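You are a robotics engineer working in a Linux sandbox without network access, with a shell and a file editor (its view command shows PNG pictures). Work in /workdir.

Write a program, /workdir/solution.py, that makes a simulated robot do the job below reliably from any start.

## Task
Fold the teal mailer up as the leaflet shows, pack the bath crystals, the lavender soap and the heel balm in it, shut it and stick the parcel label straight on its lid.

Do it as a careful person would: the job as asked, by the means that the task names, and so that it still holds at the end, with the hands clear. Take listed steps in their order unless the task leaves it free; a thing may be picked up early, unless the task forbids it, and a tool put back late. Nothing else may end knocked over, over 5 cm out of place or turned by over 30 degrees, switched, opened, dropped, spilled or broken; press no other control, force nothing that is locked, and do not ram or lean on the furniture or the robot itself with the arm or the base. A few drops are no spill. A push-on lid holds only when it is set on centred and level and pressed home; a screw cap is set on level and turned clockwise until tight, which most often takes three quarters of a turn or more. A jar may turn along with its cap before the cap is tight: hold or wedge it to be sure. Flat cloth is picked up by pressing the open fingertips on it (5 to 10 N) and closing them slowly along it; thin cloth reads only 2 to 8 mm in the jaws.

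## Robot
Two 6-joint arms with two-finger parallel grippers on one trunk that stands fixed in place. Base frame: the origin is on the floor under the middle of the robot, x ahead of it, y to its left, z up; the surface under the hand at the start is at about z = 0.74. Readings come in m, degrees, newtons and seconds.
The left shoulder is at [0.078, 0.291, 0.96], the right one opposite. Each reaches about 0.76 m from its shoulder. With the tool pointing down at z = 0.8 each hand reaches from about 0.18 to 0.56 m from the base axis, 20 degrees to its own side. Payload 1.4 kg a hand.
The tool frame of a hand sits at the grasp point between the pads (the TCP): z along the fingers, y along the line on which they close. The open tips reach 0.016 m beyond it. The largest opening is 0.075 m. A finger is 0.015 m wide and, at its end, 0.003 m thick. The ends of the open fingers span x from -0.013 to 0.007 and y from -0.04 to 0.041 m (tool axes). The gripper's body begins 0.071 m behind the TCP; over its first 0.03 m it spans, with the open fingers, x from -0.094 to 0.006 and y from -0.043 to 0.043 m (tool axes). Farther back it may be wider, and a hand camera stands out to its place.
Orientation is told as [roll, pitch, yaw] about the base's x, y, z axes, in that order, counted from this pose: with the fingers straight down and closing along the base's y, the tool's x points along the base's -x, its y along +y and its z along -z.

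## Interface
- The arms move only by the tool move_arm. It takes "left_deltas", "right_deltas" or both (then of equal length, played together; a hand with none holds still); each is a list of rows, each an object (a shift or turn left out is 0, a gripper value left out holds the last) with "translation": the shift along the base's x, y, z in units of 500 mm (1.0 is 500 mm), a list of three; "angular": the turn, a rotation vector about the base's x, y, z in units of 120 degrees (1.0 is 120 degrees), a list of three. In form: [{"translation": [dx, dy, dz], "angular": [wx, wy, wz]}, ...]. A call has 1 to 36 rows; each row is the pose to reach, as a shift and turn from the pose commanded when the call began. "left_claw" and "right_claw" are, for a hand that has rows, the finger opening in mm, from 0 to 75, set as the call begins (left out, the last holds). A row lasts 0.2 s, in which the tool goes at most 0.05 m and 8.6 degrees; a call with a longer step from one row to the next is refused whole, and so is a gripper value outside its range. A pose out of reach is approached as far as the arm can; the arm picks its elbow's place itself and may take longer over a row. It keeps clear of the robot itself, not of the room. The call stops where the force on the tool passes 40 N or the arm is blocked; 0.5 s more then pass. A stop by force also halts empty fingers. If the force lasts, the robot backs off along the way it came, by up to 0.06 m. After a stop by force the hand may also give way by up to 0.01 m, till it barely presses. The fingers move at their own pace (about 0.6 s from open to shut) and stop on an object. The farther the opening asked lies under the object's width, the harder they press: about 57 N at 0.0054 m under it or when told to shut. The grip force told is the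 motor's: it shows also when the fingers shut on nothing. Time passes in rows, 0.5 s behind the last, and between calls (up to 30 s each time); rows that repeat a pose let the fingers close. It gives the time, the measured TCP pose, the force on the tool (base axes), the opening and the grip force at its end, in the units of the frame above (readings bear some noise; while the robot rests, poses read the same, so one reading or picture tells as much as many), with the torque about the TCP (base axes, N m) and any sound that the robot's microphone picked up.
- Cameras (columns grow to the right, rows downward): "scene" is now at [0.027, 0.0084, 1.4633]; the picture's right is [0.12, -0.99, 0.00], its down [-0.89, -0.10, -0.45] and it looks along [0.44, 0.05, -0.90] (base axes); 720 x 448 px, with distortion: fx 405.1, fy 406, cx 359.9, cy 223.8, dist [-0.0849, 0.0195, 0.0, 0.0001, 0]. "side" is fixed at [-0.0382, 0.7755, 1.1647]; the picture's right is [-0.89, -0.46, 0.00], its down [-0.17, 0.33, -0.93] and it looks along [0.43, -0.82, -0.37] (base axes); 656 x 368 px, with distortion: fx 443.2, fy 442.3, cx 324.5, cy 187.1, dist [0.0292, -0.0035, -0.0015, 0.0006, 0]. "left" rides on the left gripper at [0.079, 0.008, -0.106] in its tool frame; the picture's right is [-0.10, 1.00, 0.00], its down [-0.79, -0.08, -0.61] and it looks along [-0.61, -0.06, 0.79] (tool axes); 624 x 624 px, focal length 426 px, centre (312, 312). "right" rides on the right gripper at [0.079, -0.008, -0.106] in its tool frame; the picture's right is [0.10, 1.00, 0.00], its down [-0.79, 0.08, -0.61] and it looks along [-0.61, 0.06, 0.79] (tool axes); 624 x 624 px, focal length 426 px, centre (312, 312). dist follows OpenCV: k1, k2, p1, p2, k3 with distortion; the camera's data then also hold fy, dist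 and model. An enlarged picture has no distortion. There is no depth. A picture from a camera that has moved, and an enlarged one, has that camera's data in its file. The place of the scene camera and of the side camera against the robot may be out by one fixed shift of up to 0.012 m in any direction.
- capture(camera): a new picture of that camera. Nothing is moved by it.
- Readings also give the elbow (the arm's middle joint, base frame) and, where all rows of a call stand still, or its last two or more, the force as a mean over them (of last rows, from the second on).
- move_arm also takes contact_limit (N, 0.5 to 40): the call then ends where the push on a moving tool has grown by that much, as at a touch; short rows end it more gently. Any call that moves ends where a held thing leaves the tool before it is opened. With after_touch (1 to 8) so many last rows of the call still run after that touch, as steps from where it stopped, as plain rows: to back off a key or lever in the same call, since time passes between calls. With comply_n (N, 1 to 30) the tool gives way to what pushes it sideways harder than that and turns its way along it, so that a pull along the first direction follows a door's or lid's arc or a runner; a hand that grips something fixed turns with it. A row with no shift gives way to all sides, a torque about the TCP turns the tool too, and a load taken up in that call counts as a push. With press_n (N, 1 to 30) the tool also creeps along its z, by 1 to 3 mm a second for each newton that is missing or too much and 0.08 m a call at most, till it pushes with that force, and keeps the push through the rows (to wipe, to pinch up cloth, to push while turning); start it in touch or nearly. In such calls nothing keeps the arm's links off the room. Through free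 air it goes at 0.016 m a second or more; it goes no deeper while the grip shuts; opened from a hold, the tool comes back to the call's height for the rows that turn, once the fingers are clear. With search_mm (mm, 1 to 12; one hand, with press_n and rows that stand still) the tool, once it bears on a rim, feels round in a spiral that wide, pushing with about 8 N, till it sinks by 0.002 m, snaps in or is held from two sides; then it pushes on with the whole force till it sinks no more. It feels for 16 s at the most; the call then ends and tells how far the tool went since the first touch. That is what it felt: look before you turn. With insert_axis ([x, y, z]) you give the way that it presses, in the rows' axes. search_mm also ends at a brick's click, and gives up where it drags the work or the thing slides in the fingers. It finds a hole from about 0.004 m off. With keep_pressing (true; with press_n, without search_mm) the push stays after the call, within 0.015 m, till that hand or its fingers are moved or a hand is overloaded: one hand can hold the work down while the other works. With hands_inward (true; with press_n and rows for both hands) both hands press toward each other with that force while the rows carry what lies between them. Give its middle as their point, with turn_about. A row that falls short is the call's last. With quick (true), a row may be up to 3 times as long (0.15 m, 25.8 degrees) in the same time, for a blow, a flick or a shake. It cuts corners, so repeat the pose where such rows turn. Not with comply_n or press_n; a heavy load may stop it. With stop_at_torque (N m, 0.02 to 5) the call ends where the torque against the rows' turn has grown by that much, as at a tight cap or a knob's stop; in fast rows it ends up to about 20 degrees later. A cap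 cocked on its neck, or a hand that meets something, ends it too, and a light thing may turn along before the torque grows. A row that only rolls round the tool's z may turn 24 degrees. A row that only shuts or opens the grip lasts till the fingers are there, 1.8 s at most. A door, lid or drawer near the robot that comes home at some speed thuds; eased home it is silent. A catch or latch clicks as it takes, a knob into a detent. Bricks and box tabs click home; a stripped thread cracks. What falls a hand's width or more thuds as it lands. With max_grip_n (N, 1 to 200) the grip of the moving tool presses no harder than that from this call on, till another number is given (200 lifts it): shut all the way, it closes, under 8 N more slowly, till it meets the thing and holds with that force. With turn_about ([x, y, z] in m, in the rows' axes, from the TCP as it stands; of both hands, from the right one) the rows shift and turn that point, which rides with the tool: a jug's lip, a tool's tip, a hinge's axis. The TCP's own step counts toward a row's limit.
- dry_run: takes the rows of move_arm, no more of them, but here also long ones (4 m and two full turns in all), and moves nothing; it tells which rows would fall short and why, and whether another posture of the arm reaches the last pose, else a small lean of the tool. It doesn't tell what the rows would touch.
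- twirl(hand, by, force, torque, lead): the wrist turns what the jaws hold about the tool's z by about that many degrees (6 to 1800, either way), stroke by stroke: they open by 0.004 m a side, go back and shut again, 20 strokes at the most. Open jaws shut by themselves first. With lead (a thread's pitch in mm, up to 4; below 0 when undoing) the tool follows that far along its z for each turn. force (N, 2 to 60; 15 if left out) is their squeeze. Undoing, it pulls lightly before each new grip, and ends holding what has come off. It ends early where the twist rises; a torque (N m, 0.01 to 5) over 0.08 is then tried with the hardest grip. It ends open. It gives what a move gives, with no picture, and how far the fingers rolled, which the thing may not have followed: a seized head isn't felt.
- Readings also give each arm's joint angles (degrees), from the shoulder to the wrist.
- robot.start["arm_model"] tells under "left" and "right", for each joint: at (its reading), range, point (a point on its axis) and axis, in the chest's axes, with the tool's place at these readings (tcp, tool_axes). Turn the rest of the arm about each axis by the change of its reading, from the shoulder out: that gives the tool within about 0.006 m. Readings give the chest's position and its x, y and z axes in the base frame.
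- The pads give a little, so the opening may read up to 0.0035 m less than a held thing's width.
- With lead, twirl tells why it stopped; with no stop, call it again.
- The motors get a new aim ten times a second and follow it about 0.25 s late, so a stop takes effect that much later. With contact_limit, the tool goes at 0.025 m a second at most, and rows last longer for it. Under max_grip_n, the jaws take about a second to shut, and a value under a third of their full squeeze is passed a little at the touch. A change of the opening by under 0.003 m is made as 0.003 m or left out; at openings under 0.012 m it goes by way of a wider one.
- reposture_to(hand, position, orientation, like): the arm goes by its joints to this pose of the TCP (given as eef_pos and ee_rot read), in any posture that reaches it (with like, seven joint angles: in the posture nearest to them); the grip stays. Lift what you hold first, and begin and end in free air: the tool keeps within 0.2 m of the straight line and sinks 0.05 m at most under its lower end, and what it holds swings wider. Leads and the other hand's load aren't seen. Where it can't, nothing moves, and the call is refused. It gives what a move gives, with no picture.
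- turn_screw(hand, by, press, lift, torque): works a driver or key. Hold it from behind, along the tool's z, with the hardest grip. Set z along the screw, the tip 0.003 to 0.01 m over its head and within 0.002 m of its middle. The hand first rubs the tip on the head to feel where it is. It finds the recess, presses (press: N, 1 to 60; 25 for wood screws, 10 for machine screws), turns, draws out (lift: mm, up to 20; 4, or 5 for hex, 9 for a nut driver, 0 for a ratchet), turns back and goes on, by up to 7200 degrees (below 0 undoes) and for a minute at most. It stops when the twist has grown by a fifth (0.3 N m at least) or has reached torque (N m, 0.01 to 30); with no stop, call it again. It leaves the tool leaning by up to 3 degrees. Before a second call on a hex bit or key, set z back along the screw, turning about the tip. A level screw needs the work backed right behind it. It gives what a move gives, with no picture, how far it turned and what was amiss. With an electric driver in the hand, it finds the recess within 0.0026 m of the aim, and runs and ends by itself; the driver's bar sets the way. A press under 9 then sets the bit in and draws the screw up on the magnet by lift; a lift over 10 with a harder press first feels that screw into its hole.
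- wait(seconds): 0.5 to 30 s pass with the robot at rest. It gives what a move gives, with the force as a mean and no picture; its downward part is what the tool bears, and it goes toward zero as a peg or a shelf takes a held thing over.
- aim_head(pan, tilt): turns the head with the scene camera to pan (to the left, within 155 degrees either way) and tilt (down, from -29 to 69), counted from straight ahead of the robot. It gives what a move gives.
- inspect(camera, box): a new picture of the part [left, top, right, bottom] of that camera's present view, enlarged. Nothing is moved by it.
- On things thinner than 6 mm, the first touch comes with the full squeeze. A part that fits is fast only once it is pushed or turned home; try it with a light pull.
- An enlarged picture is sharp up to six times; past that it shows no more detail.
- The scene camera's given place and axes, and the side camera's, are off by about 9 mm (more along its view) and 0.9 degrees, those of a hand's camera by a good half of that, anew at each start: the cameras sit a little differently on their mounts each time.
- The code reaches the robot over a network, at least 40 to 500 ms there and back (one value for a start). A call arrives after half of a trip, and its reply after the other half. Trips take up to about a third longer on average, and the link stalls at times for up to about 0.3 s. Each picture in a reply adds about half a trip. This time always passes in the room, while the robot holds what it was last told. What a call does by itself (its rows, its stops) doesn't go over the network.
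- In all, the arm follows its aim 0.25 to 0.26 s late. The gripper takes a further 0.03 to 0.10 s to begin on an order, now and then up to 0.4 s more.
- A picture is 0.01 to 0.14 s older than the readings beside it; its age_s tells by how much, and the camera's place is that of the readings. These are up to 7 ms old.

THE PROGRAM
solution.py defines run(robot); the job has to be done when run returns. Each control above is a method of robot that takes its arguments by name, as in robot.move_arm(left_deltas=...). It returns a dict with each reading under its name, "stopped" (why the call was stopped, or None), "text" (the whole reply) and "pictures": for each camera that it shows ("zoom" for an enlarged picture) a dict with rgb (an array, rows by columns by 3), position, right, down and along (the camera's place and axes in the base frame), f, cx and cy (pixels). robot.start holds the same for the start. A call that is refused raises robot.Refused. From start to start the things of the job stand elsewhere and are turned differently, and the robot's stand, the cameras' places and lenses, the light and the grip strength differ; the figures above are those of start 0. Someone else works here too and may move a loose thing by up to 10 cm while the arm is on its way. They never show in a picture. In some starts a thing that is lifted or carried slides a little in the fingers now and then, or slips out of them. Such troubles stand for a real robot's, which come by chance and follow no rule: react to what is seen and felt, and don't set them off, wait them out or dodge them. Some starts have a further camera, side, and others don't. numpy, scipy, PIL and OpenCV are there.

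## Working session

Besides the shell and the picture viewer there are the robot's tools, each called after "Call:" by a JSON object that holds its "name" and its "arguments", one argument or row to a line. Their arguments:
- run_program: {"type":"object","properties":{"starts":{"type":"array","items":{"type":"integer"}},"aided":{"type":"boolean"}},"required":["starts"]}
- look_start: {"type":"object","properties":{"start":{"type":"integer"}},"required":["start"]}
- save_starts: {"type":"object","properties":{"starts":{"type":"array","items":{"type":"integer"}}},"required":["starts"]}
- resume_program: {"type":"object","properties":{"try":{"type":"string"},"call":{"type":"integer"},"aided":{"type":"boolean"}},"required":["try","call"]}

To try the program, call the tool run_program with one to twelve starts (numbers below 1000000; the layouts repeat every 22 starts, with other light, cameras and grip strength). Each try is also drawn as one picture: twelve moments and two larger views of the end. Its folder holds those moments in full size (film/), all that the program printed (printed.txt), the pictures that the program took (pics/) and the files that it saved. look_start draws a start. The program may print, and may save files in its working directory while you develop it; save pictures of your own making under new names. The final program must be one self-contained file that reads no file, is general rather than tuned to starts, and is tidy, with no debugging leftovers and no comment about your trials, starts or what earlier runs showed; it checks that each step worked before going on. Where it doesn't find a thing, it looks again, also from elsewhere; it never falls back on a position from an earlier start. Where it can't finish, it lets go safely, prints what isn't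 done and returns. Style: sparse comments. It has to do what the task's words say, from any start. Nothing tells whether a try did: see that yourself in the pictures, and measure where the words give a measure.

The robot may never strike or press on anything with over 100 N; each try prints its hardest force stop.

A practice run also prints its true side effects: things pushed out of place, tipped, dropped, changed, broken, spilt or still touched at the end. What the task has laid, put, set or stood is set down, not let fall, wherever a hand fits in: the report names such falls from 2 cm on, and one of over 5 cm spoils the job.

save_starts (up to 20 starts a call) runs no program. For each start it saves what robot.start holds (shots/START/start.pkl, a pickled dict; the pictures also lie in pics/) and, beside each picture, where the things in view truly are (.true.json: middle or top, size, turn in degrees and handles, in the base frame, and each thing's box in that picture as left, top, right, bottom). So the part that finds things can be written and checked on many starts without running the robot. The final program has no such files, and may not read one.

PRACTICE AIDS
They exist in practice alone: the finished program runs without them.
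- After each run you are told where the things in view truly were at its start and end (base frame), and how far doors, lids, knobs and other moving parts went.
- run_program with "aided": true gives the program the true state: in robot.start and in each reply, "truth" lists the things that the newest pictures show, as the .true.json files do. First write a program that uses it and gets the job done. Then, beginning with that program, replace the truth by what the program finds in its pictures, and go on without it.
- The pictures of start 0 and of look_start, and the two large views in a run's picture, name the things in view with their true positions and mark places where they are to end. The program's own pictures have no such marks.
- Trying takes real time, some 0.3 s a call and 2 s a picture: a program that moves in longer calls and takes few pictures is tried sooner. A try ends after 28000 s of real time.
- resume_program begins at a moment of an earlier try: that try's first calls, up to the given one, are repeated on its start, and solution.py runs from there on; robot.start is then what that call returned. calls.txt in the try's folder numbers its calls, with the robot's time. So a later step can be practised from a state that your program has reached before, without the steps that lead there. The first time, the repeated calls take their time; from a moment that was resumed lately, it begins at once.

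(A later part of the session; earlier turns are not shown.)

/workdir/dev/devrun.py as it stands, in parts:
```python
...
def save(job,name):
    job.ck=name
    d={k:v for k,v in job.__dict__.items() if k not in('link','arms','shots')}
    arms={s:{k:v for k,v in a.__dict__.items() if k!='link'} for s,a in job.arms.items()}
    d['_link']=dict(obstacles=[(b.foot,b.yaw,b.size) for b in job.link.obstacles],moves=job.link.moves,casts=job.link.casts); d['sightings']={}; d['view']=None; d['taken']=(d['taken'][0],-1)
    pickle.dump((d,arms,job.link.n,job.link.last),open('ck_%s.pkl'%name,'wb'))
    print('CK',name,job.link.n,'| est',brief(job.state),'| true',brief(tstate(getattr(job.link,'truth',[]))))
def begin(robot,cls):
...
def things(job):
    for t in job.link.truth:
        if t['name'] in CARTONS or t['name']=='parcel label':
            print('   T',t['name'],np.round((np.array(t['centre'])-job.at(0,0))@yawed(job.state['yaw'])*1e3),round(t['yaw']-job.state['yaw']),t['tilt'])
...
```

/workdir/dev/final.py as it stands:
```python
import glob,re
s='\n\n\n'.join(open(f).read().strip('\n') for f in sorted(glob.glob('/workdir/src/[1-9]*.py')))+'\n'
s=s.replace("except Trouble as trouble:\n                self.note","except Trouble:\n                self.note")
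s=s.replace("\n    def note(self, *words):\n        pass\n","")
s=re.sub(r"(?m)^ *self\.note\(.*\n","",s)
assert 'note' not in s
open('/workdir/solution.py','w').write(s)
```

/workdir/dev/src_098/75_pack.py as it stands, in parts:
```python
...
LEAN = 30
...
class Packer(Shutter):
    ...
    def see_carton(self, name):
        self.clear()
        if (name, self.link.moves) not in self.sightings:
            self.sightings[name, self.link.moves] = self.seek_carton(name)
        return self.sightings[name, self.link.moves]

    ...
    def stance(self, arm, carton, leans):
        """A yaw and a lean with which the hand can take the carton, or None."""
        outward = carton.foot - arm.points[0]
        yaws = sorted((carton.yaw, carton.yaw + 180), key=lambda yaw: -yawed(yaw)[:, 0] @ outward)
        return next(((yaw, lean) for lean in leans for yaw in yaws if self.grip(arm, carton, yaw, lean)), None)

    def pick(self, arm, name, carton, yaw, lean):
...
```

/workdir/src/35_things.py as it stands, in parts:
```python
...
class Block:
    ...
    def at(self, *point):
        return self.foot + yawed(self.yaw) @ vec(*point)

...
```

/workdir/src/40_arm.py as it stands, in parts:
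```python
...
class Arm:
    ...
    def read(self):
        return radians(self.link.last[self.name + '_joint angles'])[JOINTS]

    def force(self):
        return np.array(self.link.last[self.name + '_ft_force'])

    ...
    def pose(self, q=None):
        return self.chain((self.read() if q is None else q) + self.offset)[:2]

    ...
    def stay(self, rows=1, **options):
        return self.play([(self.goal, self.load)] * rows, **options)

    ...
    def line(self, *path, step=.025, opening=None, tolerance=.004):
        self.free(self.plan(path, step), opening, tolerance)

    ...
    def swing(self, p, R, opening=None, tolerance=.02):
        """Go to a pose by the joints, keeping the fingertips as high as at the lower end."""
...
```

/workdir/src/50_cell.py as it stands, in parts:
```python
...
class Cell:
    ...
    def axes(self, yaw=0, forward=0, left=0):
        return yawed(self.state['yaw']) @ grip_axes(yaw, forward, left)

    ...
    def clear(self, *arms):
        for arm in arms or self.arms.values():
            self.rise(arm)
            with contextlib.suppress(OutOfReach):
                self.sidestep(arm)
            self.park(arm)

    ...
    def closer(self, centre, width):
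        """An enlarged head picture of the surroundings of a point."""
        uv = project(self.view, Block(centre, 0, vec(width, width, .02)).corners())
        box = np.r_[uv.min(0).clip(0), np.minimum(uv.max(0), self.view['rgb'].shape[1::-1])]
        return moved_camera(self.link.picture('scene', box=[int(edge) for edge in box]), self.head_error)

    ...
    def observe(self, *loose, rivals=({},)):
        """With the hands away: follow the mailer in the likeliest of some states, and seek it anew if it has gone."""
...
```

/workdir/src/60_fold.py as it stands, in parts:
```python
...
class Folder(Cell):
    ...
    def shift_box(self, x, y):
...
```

```bash
cd /workdir; cat dev/devrun.py; cat dev/e.py; cat build.sh; grep CK runs/098_start31/log.txt runs/098_start32/log.txt runs/098_start36/log.txt; grep "pick " runs/098_start3[126]/log.txt
```

```text
import os, pickle, sys, time, json, traceback
np.set_printoptions(precision=4, suppress=True, linewidth=200)
SHORT={'front wall':'front','back wall':'back','outer wall':'outer','wall top':'top','inner wall':'inner','lid wing':'wing'}
def tname(n):
    n=n[12:]; tag=''
    if n.startswith('left '): n,tag=n[5:],'L'
    if n.startswith('right '): n,tag=n[6:],'R'
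    return SHORT.get(n,'tuck' if 'tuck' in n or 'flap' in n else n)+tag
def tstate(truth):
    s={}
    for t in truth:
        if t['name']=='teal mailer': s.update(x=t['centre'][0],y=t['centre'][1],yaw=wrapped(t['yaw']+90),tilt=t['tilt'],z=t['centre'][2]-.741)
        if 'now' in t: s[tname(t['name'])]=t['now']
    for t in truth:
        for w,k in(('front',1),('back',-1)):
            if t['name'].endswith(w+' ear') and 'axis' in t:
                a=np.array(t['axis']); a=a*np.sign(a[2]) if abs(a[2])>.3 else None
                if a is not None and w not in s: s[w]=90+k*np.degrees(np.arcsin(a[0]))
    for t in truth:
        if t['name'].endswith('lid wing') and 'lid' not in s and 'yaw' in s:
            a=np.array(t['axis'])@yawed(s['yaw'])*(1 if 'left' in t['name'] else -1); s['lid']=-np.degrees(np.arctan2(a[0],a[2]))+90-s.get('back',90)
    return s
ONLY=None
def brief(s):
    s={k:v for k,v in s.items() if not(k[:-1] in('front ear','back ear','outer','top','inner') or k in('front','back')) or abs(v-90)>3.5 or ONLY}
    o='(%.0f,%.0f,%.1f'%(s['x']*1e3,s['y']*1e3,s['yaw']) if 'x' in s else '('
    if s.get('tilt'): o+=' tilt%d'%s['tilt']
    return o+') '+' '.join('%s=%.0f'%(k.replace('front ear','fe').replace('back ear','be'),v) for k,v in sorted(s.items()) if k not in("x","y","z","yaw","tilt") and abs(v)>1.5 and (ONLY is None or k in ONLY))
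_call=Link.call
def _logged(self,name,**args):
    r=_call(self,name,**args); self.n=getattr(self,'n',0)+1
    if 'truth' in r: self.truth=r['truth']
    job=self.job
    if 'truth' in r and not job.verbose:
        T=tstate(r['truth']); W=self.__dict__.setdefault('watch',{})
        if 'front' in T and abs(T['front']-W.get('front',0))>2 and 'back earL' in job.state:
            W['front']=T['front']; print(self.n,'WATCH front %.0f'%T['front'],*[f.name for f in traceback.extract_stack()[-9:-1] if f.name[0]!='<'])
    if name=='move_arm' and job.verbose:
        for a in job.arms.values():
            if a.name+'_deltas' in args:
                F=yawed(job.state['yaw']) if job.state else np.eye(3); o=job.at(0,0) if job.state else 0
                L=lambda p:'%.0f,%.0f,%.0f'%tuple(F.T@(p-o)*1e3)
                extra=[l for l in r['text'].split('\n') if not l.startswith(('left_','right_','time_s','chest','head','left joints','right joints','stopped','stops so'))]
                print(self.n,a.name[0],L(a.pose(a.goal)[0]),'at',L(a.pose()[0]),'F%.0f,%.0f,%.0f'%tuple(F.T@a.force()),'w%.1f'%(a.width()*1e3),(r['stopped'] or '')[:120],*([np.round(degrees(a.aim-a.read()+np.r_[a.force(),r[a.name+'_torque']-np.cross(a.pose()[1][:,2]*TIP,a.force())]@a.chain(a.read())[2]/STIFFNESS),1)] if job.verbose==2 else []),brief(tstate(getattr(self,'truth',[]))),*extra)
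    return r
Link.call=_logged
def _note(self,*w):
    if w[0] in QUIET: return
    if w[0]=='dump':
        _,name,A,F,Ls=w; k=np.argmax(Ls); self.dump=' line %.2f@%d fit-ok %d..%d'%(Ls[k],A[k],*A[F>F.max()-.003][[0,-1]])
        pickle.dump((w,self.state,self.head_error,tstate(getattr(self.link,'truth',[]))),open('gauge%d.pkl'%self.link.n,'wb')); return
    T=tstate(getattr(self.link,'truth',[])); extra=''
    if w[0] in('observe','track'):
        if T and 'x' in T:
            S=w[1]; e=(S['x']-T['x'],S['y']-T['y'],wrapped(S['yaw']-T['yaw']))
            e=np.array(e); e,self.e0=e-getattr(self,'e0',0),e
            if np.hypot(*e[:2])<.004 and abs(e[2])<2 and (w[3]>1.06 if len(w)>3 else w[2]>.5): return
            w=(w[0],brief({k:S[k] for k in('x','y','yaw')}),*w[2:],'TRUE',T)
        else:
            if (w[3]>1.06 if len(w)>3 else w[2]>.5): return
    if w[0]=='angle': extra='true %s @(%.0f,%.0f,%.0f)'%(T.get(w[1]),self.state['x']*1e3,self.state['y']*1e3,self.state['yaw'])+self.__dict__.pop('dump','')
    if w[0]=='TROUBLE': extra=brief(T)
    print(getattr(self.link,'n',0),' '.join(('%.3f'%x if isinstance(x,float) else brief(x) if isinstance(x,dict) else str(x)) for x in w),extra)
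QUIET=['survey','adjust']
Cell.note=_note
def save(job,name):
    job.ck=name
    d={k:v for k,v in job.__dict__.items() if k not in('link','arms','shots')}
    arms={s:{k:v for k,v in a.__dict__.items() if k!='link'} for s,a in job.arms.items()}
    d['_link']=dict(obstacles=[(b.foot,b.yaw,b.size) for b in job.link.obstacles],moves=job.link.moves,casts=job.link.casts); d['sightings']={}; d['view']=None; d['taken']=(d['taken'][0],-1)
    pickle.dump((d,arms,job.link.n,job.link.last),open('ck_%s.pkl'%name,'wb'))
    print('CK',name,job.link.n,'| est',brief(job.state),'| true',brief(tstate(getattr(job.link,'truth',[]))))
def begin(robot,cls):
    if 'arm_model' in robot.start and robot.start['time_s']<.5:
        job=cls(robot); job.link.n=0
    else:
        d,arms,n,last=pickle.load(open('/workdir/runs/'+RESUME,'rb'))
        job=cls.__new__(cls); job.__dict__.update(d); robot.start.setdefault('pictures',{}); job.link=Link(robot); job.link.casts=dict(scene=1,left=1,right=1); job.link.n=n; job.arms={}; job.link.__dict__.update(d.get('_link',{})); job.link.obstacles=[Block(*b) for b in job.link.obstacles]
        if 'left_joint angles' not in robot.start: job.link.last=last
        for s,v in arms.items():
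            a=job.arms[s]=Arm.__new__(Arm); a.lever=np.zeros(3); a.__dict__.update(v); a.link=job.link; job.link.arms.append(a)
    job.__dict__.setdefault('carried',None); job.link.job=job; job.verbose=False; job.link.truth=robot.start.get('truth',[])
    return job
def zoom(job,cam='side',P=(0,0,.03),half=110):
    n=int(os.getcwd().split('start')[1].split('_')[0])
    pic=pickle.load(open('/workdir/shots/%d/start.pkl'%(n%22),'rb'))['pictures'][cam] if cam!='scene' else job.scene_pose
    u=project(pic,job.at(*P)); H,W=pic['rgb'].shape[:2]
    job.link.call('inspect',camera=cam,box=[max(0,int(u[0]-half)),max(0,int(u[1]-half*.6)),min(W,int(u[0]+half)),min(H,int(u[1]+half*.6))])

def things(job):
    for t in job.link.truth:
        if t['name'] in CARTONS or t['name']=='parcel label':
            print('   T',t['name'],np.round((np.array(t['centre'])-job.at(0,0))@yawed(job.state['yaw'])*1e3),round(t['yaw']-job.state['yaw']),t['tilt'])
def whole(robot,stop=None,verbose=(),job=None):
    job=job or begin(robot,Labeller); t0=time.time()
    def prep(): job.places=job.plan_places(); job.make_room()
    steps=[('cal',job.calibrate),('room',prep),('fold',lambda:job.fold(*job.places[:2])),('pack',lambda:job.pack(job.places[2])),
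           ('close',lambda:job.close(job.places[2])),('stick',lambda:job.stick(job.places[2]))]
    names=[s[0] for s in steps]; done=getattr(job,'stage',-1)
    try:
        for i,(name,f) in enumerate(steps):
            if i<=done: continue
            job.verbose=name in verbose
            f(); job.stage=i; save(job,name)
            if name in('pack','stick'): things(job)
            if name==stop: break
        print('DONE',job.link.n,'t=%.0f'%job.link.last['time_s'],'real %.0f'%(time.time()-t0))
    except (Trouble,robot.Refused) as e:
        print('FAILED',job.link.n,repr(e),brief(tstate(job.link.truth))); print(''.join(traceback.format_tb(e.__traceback__)[-4:])[-900:]); things(job)

def wrap(cls,name,only,ck=None,verbose=True):
    f=getattr(cls,name)
    def g(self,*a,**k):
        global ONLY
        if ck: save(self,ck+('%d'%self.link.n if os.path.exists('ck_%s.pkl'%ck) else ''))
        self.verbose=verbose; ONLY=only
        try: return f(self,*a,**k)
        finally: self.verbose=False; ONLY=None
    setattr(cls,name,g)

def logged(robot,job=None,**k):
    so=sys.stdout; sys.stdout=open('log.txt','w',buffering=1)
    try: whole(robot,job=job,**k)
    except Exception: print('FAILED crash'); traceback.print_exc(file=sys.stdout)
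    sys.stdout=so
    print(''.join(l[:150]+'\n' for l in open('log.txt').read().split('\n') if 'DONE' in l or 'FAILED' in l))
def run(robot):
    wrap(Shutter,'shut',['lid','tuck'],'tilt')
    wrap(Folder,'side_wall',['front','back','outerL','topL','innerL','outerR','topR','innerR','front earL','front earR','back earL','back earR'],'wall')
    logged(robot)
#!/bin/bash
# build.sh            -> final program ; build.sh exp.py -> dev program
cd /workdir
if [ -n "$1" ]; then cat src/[1-8]*.py dev/devrun.py "$1" > solution.py; else python dev/final.py; fi
python -m py_compile solution.py
runs/098_start31/log.txt:CK cal 52 | est (396,110,-1.6)  | true (392,98,-4.0) 
runs/098_start31/log.txt:CK room 81 | est (396,110,-1.6)  | true (392,98,-4.0) 
runs/098_start31/log.txt:CK wall 348 | est (382,23,-0.3) beL=96 beR=96 front=86 innerL=11 innerR=12 | true (373,11,-2.0) beL=96 front=86 innerL=14 innerR=14
runs/098_start31/log.txt:CK wall442 442 | est (384,24,-0.6) beR=96 innerR=12 | true (380,8,-4.0) innerR=14
runs/098_start31/log.txt:CK fold 533 | est (393,25,-0.9)  | true (383,12,-3.0) 
runs/098_start31/log.txt:CK pack 615 | est (392,1,-0.2)  | true (381,-13,-2.0) 
runs/098_start31/log.txt:CK tilt 726 | est (380,1,1.9) lid=21 tuck=78 wingL=90 wingR=100 | true (369,-11,0.0) lid=17 wingL=90 wingR=97
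runs/098_start31/log.txt:CK close 768 | est (380,6,2.7) lid=91 tuck=89 wingL=90 wingR=100 | true (370,-6,1.0) lid=91 wingL=90
runs/098_start31/log.txt:CK stick 830 | est (394,-5,1.5) lid=91 tuck=89 wingL=90 wingR=100 | true (383,-18,-1.0) lid=92 wingL=90 wingR=97
runs/098_start32/log.txt:CK cal 50 | est (441,47,0.9)  | true (444,52,2.0) 
runs/098_start32/log.txt:CK room 95 | est (441,47,0.9)  | true (444,52,2.0) 
runs/098_start32/log.txt:CK wall 389 | est (413,21,0.0) beL=96 beR=96 front=86 innerL=12 innerR=11 | true (415,26,1.0) beL=97 front=86 innerL=14 innerR=13
runs/098_start32/log.txt:CK wall470 470 | est (413,22,-0.1) beR=96 innerR=11 | true (420,26,-2.0) innerR=13
runs/098_start32/log.txt:CK fold 532 | est (421,24,-1.7)  | true (423,29,-1.0) 
runs/098_start32/log.txt:CK pack 619 | est (390,3,-0.0)  | true (392,7,1.0) 
runs/098_start32/log.txt:CK tilt 747 | est (372,1,2.2) lid=19 tuck=84 wingL=92 wingR=98 | true (374,5,3.0) lid=18 wingL=88 wingR=88
runs/098_start32/log.txt:CK close 789 | est (351,0,3.1) lid=91 tuck=89 wingL=92 wingR=98 | true (354,3,4.0) lid=92 wingL=89
runs/098_start32/log.txt:CK stick 850 | est (390,-7,0.4) lid=91 tuck=89 wingL=92 wingR=98 | true (393,-3,1.0) lid=92 wingR=89
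runs/098_start36/log.txt:CK cal 53 | est (417,87,-10.8)  | true (410,72,-13.0) 
runs/098_start36/log.txt:CK room 79 | est (417,87,-10.8)  | true (410,72,-13.0) 
runs/098_start36/log.txt:CK wall 352 | est (383,50,-0.5) beL=96 beR=96 front=84 innerL=13 innerR=12 | true (373,37,-3.0) beL=96 front=84 innerL=14 innerR=14
runs/098_start36/log.txt:CK wall433 433 | est (384,49,-0.9) beR=96 innerR=12 | true (377,34,-4.0) innerR=14
runs/098_start36/log.txt:CK fold 509 | est (390,47,-1.5)  | true (380,34,-4.0) 
runs/098_start36/log.txt:CK pack 598 | est (394,0,0.0)  | true (382,-14,-2.0) 
runs/098_start36/log.txt:CK tilt 732 | est (377,-4,0.9) lid=18 tuck=74 wingL=92 wingR=96 | true (365,-17,-2.0) lid=17 wingL=91 wingR=94
runs/098_start36/log.txt:CK close 774 | est (378,-3,1.4) lid=91 tuck=89 wingL=92 wingR=96 | true (366,-15,-1.0) lid=92 wingL=91 wingR=94
runs/098_start36/log.txt:CK stick 838 | est (392,-4,0.3) lid=91 tuck=89 wingL=92 wingR=96 | true (380,-17,-2.0) lid=92 wingR=94
runs/098_start31/log.txt:59 pick heel balm [ 0.4784 -0.2115  0.74  ] 163.670 [-0.004  -0.0008  0.    ] 163.510 
runs/098_start31/log.txt:556 pick bath crystals [0.5434 0.4986 0.74  ] 150.105 [-0.0022  0.008   0.    ] 149.815 
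runs/098_start31/log.txt:577 pick lavender soap [0.5763 0.3483 0.74  ] 149.793 [0.0003 0.0031 0.    ] 149.624 
runs/098_start31/log.txt:598 pick heel balm [ 0.4251 -0.3858  0.74  ] 166.367 [-0.006  -0.0009  0.    ] 166.323 
runs/098_start32/log.txt:57 pick lavender soap [0.4187 0.3524 0.74  ] 73.343 [-0.0054 -0.0015  0.    ] 73.020 
runs/098_start32/log.txt:76 pick heel balm [ 0.4252 -0.2517  0.74  ] 52.983 [-0.0057  0.001   0.    ] 53.673 
runs/098_start32/log.txt:557 pick bath crystals [0.5842 0.302  0.74  ] 135.765 [ 0.001 -0.002  0.   ] 135.932 
runs/098_start32/log.txt:580 pick lavender soap [0.3617 0.447  0.74  ] 25.407 [-0.0068 -0.0037  0.    ] 25.636 
runs/098_start32/log.txt:603 pick heel balm [ 0.4121 -0.3883  0.74  ] 165.604 [-0.0075  0.0008  0.    ] 165.430 
runs/098_start36/log.txt:60 pick heel balm [ 0.3619 -0.3203  0.74  ] 103.505 [-0.0018 -0.002   0.    ] 103.789 
runs/098_start36/log.txt:531 pick bath crystals [0.4562 0.4016 0.74  ] 35.297 [0.0013 0.0018 0.    ] 35.505 
runs/098_start36/log.txt:555 pick lavender soap [0.6026 0.3566 0.74  ] 127.789 [ 0.0017 -0.0004  0.    ] 127.462 
runs/098_start36/log.txt:581 pick heel balm [ 0.455 -0.399  0.74 ] 164.739 [-0.0045 -0.002   0.    ] 164.359 
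```

```bash
cd /workdir; cat src/40_arm.py | sed -n 1,282p | grep -n "def \|class " ; sed -n '/def line/,/def stay/p' src/40_arm.py; cat > dev/d1.py <<'EOF'
RESUME='098_start32/ck_fold.pkl'
def drop(job,name,v,u=-.015,z=.10):
    carton=job.see_carton(name); arm=job.arms[1 if carton.foot[1]>job.state['y'] else -1]
    job.pick(arm,name,carton,*job.stance(arm,carton,[LEAN])); R=job.axes(0,LEAN)
    arm.swing(job.at(-.035,.24*arm.side,.13),R)
    arm.line((job.at(u,.17*arm.side,z),R),(job.at(u,v*arm.side,z),R),step=.02)
    print('at',(arm.pose()[0]-job.at(0,0))*1e3,arm.force())
    arm.stay(3,opening=.075); job.carried=None
    job.clear(); job.observe(); job.closer(job.at(0,0),.36); things(job); save(job,name[:4])
def run(robot):
    job=begin(robot,Labeller)
    job.zones=job.zones[:1]; job.shift_box(*job.places[2]); save(job,'shifted')
    drop(job,'bath crystals',.108)
    drop(job,'lavender soap',.08)
    drop(job,'heel balm',.09)
EOF
./build.sh dev/d1.py
```

```text
11:class Link:
14:    def __init__(self, robot):
19:    def call(self, name, **args):
27:    def picture(self, camera, **part):
31:    def play(self, plans, **options):
58:    def push(self, paths, step=.008, opening=None, **options):
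64:    def follow(self, courses, most=12, ways=(1, 1, 1)):
79:class Arm:
82:    def __init__(self, link, name):
95:    def resync(self):
103:    def read(self):
106:    def force(self):
109:    def width(self):
112:    def chain(self, q):
122:    def pose(self, q=None):
125:    def solve(self, p, R):
147:    def spare(self, q):
150:    def reaches(self, *poses, spare=6):
163:    def choose(self, path, options):
170:    def plan(self, path, step):
181:    def stretched(self, plan, length):
187:    def aims(self, plan):
198:    def stride(self, a, b):
203:    def rows(self, aims):
212:    def play(self, plan, opening=None, **options):
217:    def stay(self, rows=1, **options):
220:    def settle(self, before, tolerance):
236:    def free(self, plan, opening=None, tolerance=.004):
243:    def line(self, *path, step=.025, opening=None, tolerance=.004):
246:    def push(self, *path, **options):
249:    def follow(self, stops, most=12, ways=(1, 1, 1)):
252:    def touch(self, p, R, limit=3):
255:    def swing(self, p, R, opening=None, tolerance=.02):
268:    def shoot(self):
274:    def eye(self, pic, q, offset, mount):
278:    def look(self):
    def line(self, *path, step=.025, opening=None, tolerance=.004):
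        self.free(self.plan(path, step), opening, tolerance)

    def push(self, *path, **options):
        return self.link.push({self: path}, **options)

    def follow(self, stops, most=12, ways=(1, 1, 1)):
        self.link.follow({self: stops}, most, ways)

    def touch(self, p, R, limit=3):
        return self.push((p, R), step=.004, contact_limit=limit) is not None

    def swing(self, p, R, opening=None, tolerance=.02):
        """Go to a pose by the joints, keeping the fingertips as high as at the lower end."""
        start, end = self.goal, self.solve(p, R)
        floor = min(self.pose(start)[0][2], p[2]) - .005
        poses = [self.pose(start + (end - start) * k) for k in np.linspace(0, 1, 41)]
        size = max(max(norm(b[0] - a[0]) / .033, degrees(norm(rotvec(b[1] @ a[1].T))) / 6) for a, b in zip(poses, poses[1:]))
        plan = []
        for k in np.linspace(0, 1, int(40 * size) + 2)[1:]:
            q = start + (end - start) * k
            at, axes = self.pose(q)
            plan.append((q if at[2] >= floor else self.solve(vec(at[0], at[1], floor), axes), NO_LOAD))
        self.free(plan, opening, tolerance)

    def shoot(self):
        """A picture with the camera's given pose in the tool's frame, and the readings."""
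        pic, q = self.link.picture(self.name), self.read()
        (p, R, _), (eye, axes) = self.chain(q), camera_pose(pic)
        return with_pose(pic, R.T @ (eye - p), R.T @ axes), q

    def eye(self, pic, q, offset, mount):
        (p, R, _), (eye, axes) = self.chain(q + offset), camera_pose(pic)
        return p + R @ (eye + mount[:3]), R @ turn(mount[3:]) @ axes

    def look(self):
        pic, q = self.shoot()
        return with_pose(pic, *self.eye(pic, q, self.offset, self.mount))
```

Call:
{"name": "resume_program", "arguments": {
  "try": "098_start32",
  "call": 532,
  "aided": true
}}

```text
start 32: the program ran to its end; ended at 1228 s after 70 calls; force stops 0; side effects: gift salts was dropped, not set down; gift soap was dropped, not set down; gift balm was dropped, not set down; bath crystals was let fall 8 cm into its place; lavender soap was let fall 7 cm into its place; heel balm was let fall 8 cm into its place; picture: runs/102_start32/film.png
truly, at the start (base frame, m): teal mailer middle [0.444, 0.052, 0.741], turned -88.0 degrees; bath crystals middle [0.583, 0.31, 0.748], turned 137.0 degrees; teal mailer inside top [0.448, 0.053, 0.743], turned -88.0 degrees; lavender soap middle [0.416, 0.357, 0.748], turned 74.0 degrees; heel balm middle [0.434, -0.247, 0.748], turned -126.0 degrees; parcel label middle [0.551, -0.366, 0.815], turned -120.0 degrees; teal mailer left front ear middle [0.351, 0.171, 0.741], turned to -0.0 degrees (shut 90.0, open 0.0); teal mailer left outer wall middle [0.44, 0.182, 0.741], turned to -0.0 degrees (shut 90.0, open 0.0); teal mailer left wall top middle [0.438, 0.217, 0.741], turned to 0.0 degrees (shut 90.0, open 0.0); teal mailer left inner wall middle [0.437, 0.251, 0.741], turned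 to 0.0 degrees (shut 90.0, open 0.0); teal mailer front wall middle [0.354, 0.049, 0.741], turned to 0.0 degrees (shut 90.0, open 0.0); teal mailer left back ear middle [0.529, 0.177, 0.741], turned to 0.0 degrees (shut 90.0, open 0.0); teal mailer back wall middle [0.535, 0.055, 0.741], turned to -0.0 degrees (shut 90.0, open 0.0); teal mailer right front ear middle [0.359, -0.072, 0.741], turned to -0.0 degrees (shut 90.0, open 0.0); teal mailer left lid wing middle [0.62, 0.169, 0.741], turned to 0.0 degrees (shut 90.0, open 0.0); teal mailer right outer wall middle [0.448, -0.078, 0.741], turned to -0.0 degrees (shut 90.0, open 0.0)
truly, at the end (base frame, m): teal mailer middle [0.394, 0.004, 0.741], turned -88.0 degrees; bath crystals middle [0.39, 0.158, 0.748], turned -180.0 degrees; teal mailer inside top [0.398, 0.004, 0.743], turned -88.0 degrees; lavender soap middle [0.383, 0.049, 0.751], turned 1.0 degrees; heel balm middle [0.388, -0.046, 0.751], turned -179.0 degrees; parcel label middle [0.551, -0.366, 0.815], turned -120.0 degrees; label feeder middle [0.579, -0.382, 0.777], turned -120.0 degrees; teal mailer right lid wing middle [0.456, -0.105, 0.863], turned to 0.5 degrees (shut 90.0, open 0.0); teal mailer left lid wing middle [0.449, 0.116, 0.863], turned to 1.2 degrees (shut 90.0, open 0.0); teal mailer right wall top middle [0.397, -0.092, 0.805], turned to 89.9 degrees (shut 90.0, open 0.0); teal mailer left wall top middle [0.391, 0.099, 0.805], turned to 88.8 degrees (shut 90.0, open 0.0); teal mailer right front ear middle [0.364, -0.092, 0.772], turned to 89.5 degrees (shut 90.0, open 0.0); teal mailer left front ear middle [0.358, 0.098, 0.772], turned to 89.5 degrees (shut 90.0, open 0.0); teal mailer right outer wall middle [0.397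, -0.095, 0.773], turned to 89.6 degrees (shut 90.0, open 0.0); teal mailer left outer wall middle [0.391, 0.102, 0.773], turned to 89.6 degrees (shut 90.0, open 0.0); teal mailer right inner wall middle [0.397, -0.088, 0.774], turned to 89.5 degrees (shut 90.0, open 0.0)
truly, parts that move: teal mailer left front ear turns from 90 (shut) to 0 (open) degrees: -0 at the start, -22.6 to 151.4 on the way, 89.5 at the end; teal mailer left outer wall turns from 90 (shut) to 0 (open) degrees: -0 at the start, -0.1 to 90.4 on the way, 89.6 at the end; teal mailer left wall top turns from 90 (shut) to 0 (open) degrees: 0 at the start, 0 to 98.7 on the way, 88.8 at the end; teal mailer left inner wall turns from 90 (shut) to 0 (open) degrees: 0 at the start, 0 to 112.1 on the way, 90.6 at the end; teal mailer front wall turns from 90 (shut) to 0 (open) degrees: 0 at the start, 0 to 144.5 on the way, 89.4 at the end; teal mailer left back ear turns from 90 (shut) to 0 (open) degrees: 0 at the start, 0 to 160.5 on the way, 89.5 at the end; teal mailer back wall turns from 90 (shut) to 0 (open) degrees: -0 at the start, -0.1 to 91.2 on the way, 89.8 at the end; teal mailer right front ear turns from 90 (shut) to 0 (open) degrees: -0 at the start, -22.6 to 150.6 on the way, 89.5 at the end
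533 WATCH front 89 run shift_box settle_at until there observe overview picture
CK shifted 550 | est (391,3,-0.0)  | true (393,7,1.0) 
554 pick bath crystals [0.5842 0.302  0.74  ] 135.757 [ 0.0001 -0.0023  0.    ] 135.581 
at [-14.8067 109.7487 101.1956] [-0.5  1.2 -0.7]
   T bath crystals [  0. 159.   8.] -181 180
   T lavender soap [-30. 451.   8.] 25 0
   T heel balm [  28. -383.    8.] 165 0
   T parcel label [ 157. -367.   75.] -121 0
CK bath 568 | est (391,-1,0.5)  | true (393,3,2.0) 
572 pick lavender soap [0.3617 0.447  0.74  ] 25.402 [-0.0073 -0.0028  0.    ] 25.849 
at [-15.6808  78.4639  98.3606] [-1.5  2.9 -0.6]
   T bath crystals [  1. 159.   8.] -181 180
   T lavender soap [-8. 50. 11.] 0 180
   T heel balm [  26. -384.    8.] 165 0
   T parcel label [ 155. -368.   75.] -121 0
CK lave 585 | est (391,-1,0.8)  | true (394,4,2.0) 
589 pick heel balm [ 0.4122 -0.3883  0.74  ] 165.561 [-0.0074  0.001   0.    ] 165.474 
at [-14.6908 -92.1258  97.8219] [-0.3 -1.8 -1.3]
   T bath crystals [  1. 159.   8.] -181 180
   T lavender soap [-8. 50. 11.] 0 180
   T heel balm [ -4. -45.  11.] -180 180
   T parcel label [ 155. -367.   75.] -121 0
CK heel 602 | est (391,-1,0.7)  | true (394,4,2.0)
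```

```bash
cd /workdir; python3 - <<'EOF'
s=open('dev/d1.py').read()
s=s[:s.index('def run')].replace("RESUME='098_start32/ck_fold.pkl'","RESUME='102_start32/ck_shifted.pkl'")
s+='''def run(robot):
    job=begin(robot,Labeller)
    drop(job,'bath crystals',.121)
    drop(job,'lavender soap',.066)
    drop(job,'heel balm',.113)
'''
open('dev/d2.py','w').write(s)
EOF
./build.sh dev/d2.py
```

```text
(no output)
```

Call:
{"name": "resume_program", "arguments": {
  "try": "102_start32",
  "call": 550,
  "aided": true
}}

```text
start 32: the program ran to its end; ended at 1231 s after 55 calls; force stops 0; side effects: gift salts was dropped, not set down; gift soap was dropped, not set down; gift balm was dropped, not set down; bath crystals was let fall 8 cm into its place; lavender soap was let fall 5 cm into its place; heel balm was let fall 8 cm into its place; picture: runs/103_start32/film.png
truly, at the start (base frame, m): teal mailer middle [0.444, 0.052, 0.741], turned -88.0 degrees; bath crystals middle [0.583, 0.31, 0.748], turned 137.0 degrees; teal mailer inside top [0.448, 0.053, 0.743], turned -88.0 degrees; lavender soap middle [0.416, 0.357, 0.748], turned 74.0 degrees; heel balm middle [0.434, -0.247, 0.748], turned -126.0 degrees; parcel label middle [0.551, -0.366, 0.815], turned -120.0 degrees; teal mailer left front ear middle [0.351, 0.171, 0.741], turned to -0.0 degrees (shut 90.0, open 0.0); teal mailer left outer wall middle [0.44, 0.182, 0.741], turned to -0.0 degrees (shut 90.0, open 0.0); teal mailer left wall top middle [0.438, 0.217, 0.741], turned to 0.0 degrees (shut 90.0, open 0.0); teal mailer left inner wall middle [0.437, 0.251, 0.741], turned to 0.0 degrees (shut 90.0, open 0.0); teal mailer front wall middle [0.354, 0.049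, 0.741], turned to 0.0 degrees (shut 90.0, open 0.0); teal mailer left back ear middle [0.529, 0.177, 0.741], turned to 0.0 degrees (shut 90.0, open 0.0); teal mailer back wall middle [0.535, 0.055, 0.741], turned to -0.0 degrees (shut 90.0, open 0.0); teal mailer right front ear middle [0.359, -0.072, 0.741], turned to -0.0 degrees (shut 90.0, open 0.0); teal mailer left lid wing middle [0.62, 0.169, 0.741], turned to 0.0 degrees (shut 90.0, open 0.0); teal mailer right outer wall middle [0.448, -0.078, 0.741], turned to -0.0 degrees (shut 90.0, open 0.0)
truly, at the end (base frame, m): teal mailer middle [0.393, 0.007, 0.741], turned -89.0 degrees; bath crystals middle [0.378, 0.178, 0.748], turned -175.0 degrees; teal mailer inside top [0.397, 0.007, 0.743], turned -89.0 degrees; lavender soap middle [0.386, 0.067, 0.767], turned 6.0 degrees; heel balm middle [0.389, -0.151, 0.748], turned 179.0 degrees; parcel label middle [0.551, -0.366, 0.815], turned -120.0 degrees; label feeder middle [0.579, -0.382, 0.777], turned -120.0 degrees; teal mailer right lid wing middle [0.454, -0.102, 0.863], turned to 0.5 degrees (shut 90.0, open 0.0); teal mailer left lid wing middle [0.45, 0.119, 0.863], turned to 1.2 degrees (shut 90.0, open 0.0); teal mailer right wall top middle [0.395, -0.088, 0.805], turned to 89.9 degrees (shut 90.0, open 0.0); teal mailer left wall top middle [0.392, 0.102, 0.805], turned to 88.8 degrees (shut 90.0, open 0.0); teal mailer right outer wall middle [0.395, -0.091, 0.773], turned to 89.6 degrees (shut 90.0, open 0.0); teal mailer left outer wall middle [0.392, 0.106, 0.773], turned to 89.6 degrees (shut 90.0, open 0.0); teal mailer right inner wall middle [0.395, -0.084, 0.774], turned to 89.4 degrees (shut 90.0, open 0.0); teal mailer left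 inner wall middle [0.392, 0.099, 0.774], turned to 90.6 degrees (shut 90.0, open 0.0); teal mailer right back ear middle [0.428, -0.087, 0.772], turned to 89.5 degrees (shut 90.0, open 0.0)
truly, parts that move: teal mailer left front ear turns from 90 (shut) to 0 (open) degrees: -0 at the start, -0 to -0 on the way, -0 at the end; teal mailer left outer wall turns from 90 (shut) to 0 (open) degrees: -0 at the start, -0 to 89.6 on the way, 89.6 at the end; teal mailer left wall top turns from 90 (shut) to 0 (open) degrees: 0 at the start, 0 to 90 on the way, 88.8 at the end; teal mailer left inner wall turns from 90 (shut) to 0 (open) degrees: 0 at the start, 0 to 90.6 on the way, 90.6 at the end; teal mailer front wall turns from 90 (shut) to 0 (open) degrees: 0 at the start, 0 to 89.4 on the way, 89.4 at the end; teal mailer left back ear turns from 90 (shut) to 0 (open) degrees: 0 at the start, 0 to 0 on the way, 0 at the end; teal mailer back wall turns from 90 (shut) to 0 (open) degrees: -0 at the start, -0 to 89.9 on the way, 89.9 at the end; teal mailer right front ear turns from 90 (shut) to 0 (open) degrees: -0 at the start, -0 to -0 on the way, -0 at the end
557 pick bath crystals [0.5842 0.302  0.74  ] 135.763 [ 0.0017 -0.0033  0.    ] 135.741 
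565 WATCH front 89 _run_code run drop swing free play play
at [-15.9187 122.9118 100.5639] [-1.9  1.4 -1.1]
   T bath crystals [-13. 175.   8.] -175 180
   T lavender soap [-34. 447.   8.] 26 0
   T heel balm [  32. -387.    8.] 166 0
   T parcel label [ 160. -369.   75.] -120 0
CK bath 572 | est (391,3,0.0)  | true (393,7,1.0) 
576 pick lavender soap [0.3617 0.447  0.74  ] 25.355 [-0.0069 -0.0034  0.    ] 25.654 
at [-14.3029  67.3385 100.1034] [-2.2  0.9 -1. ]
   T bath crystals [-13. 175.   8.] -175 180
   T lavender soap [-5. 64. 27.] 6 90
   T heel balm [  33. -387.    8.] 166 0
   T parcel label [ 161. -369.   75.] -120 0
CK lave 589 | est (391,3,-0.1)  | true (393,7,1.0) 
593 pick heel balm [ 0.4121 -0.3883  0.74  ] 165.534 [-0.0076  0.0009  0.    ] 165.419 
at [ -15.6138 -113.914    99.1447] [-1.6 -1.9 -0.5]
   T bath crystals [-13. 175.   8.] -175 180
   T lavender soap [-5. 64. 27.] 6 90
   T heel balm [  -2. -154.    8.] 179 180
   T parcel label [ 161. -369.   75.] -120 0
CK heel 605 | est (391,3,-0.1)  | true (393,7,1.0)
```

```bash
ls /workdir/runs/103_start32/pics | tail -8
```

```text
651_zoom.json
651_zoom.png
654_right.json
654_right.png
665_scene.json
665_scene.png
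666_zoom.json
666_zoom.png
```

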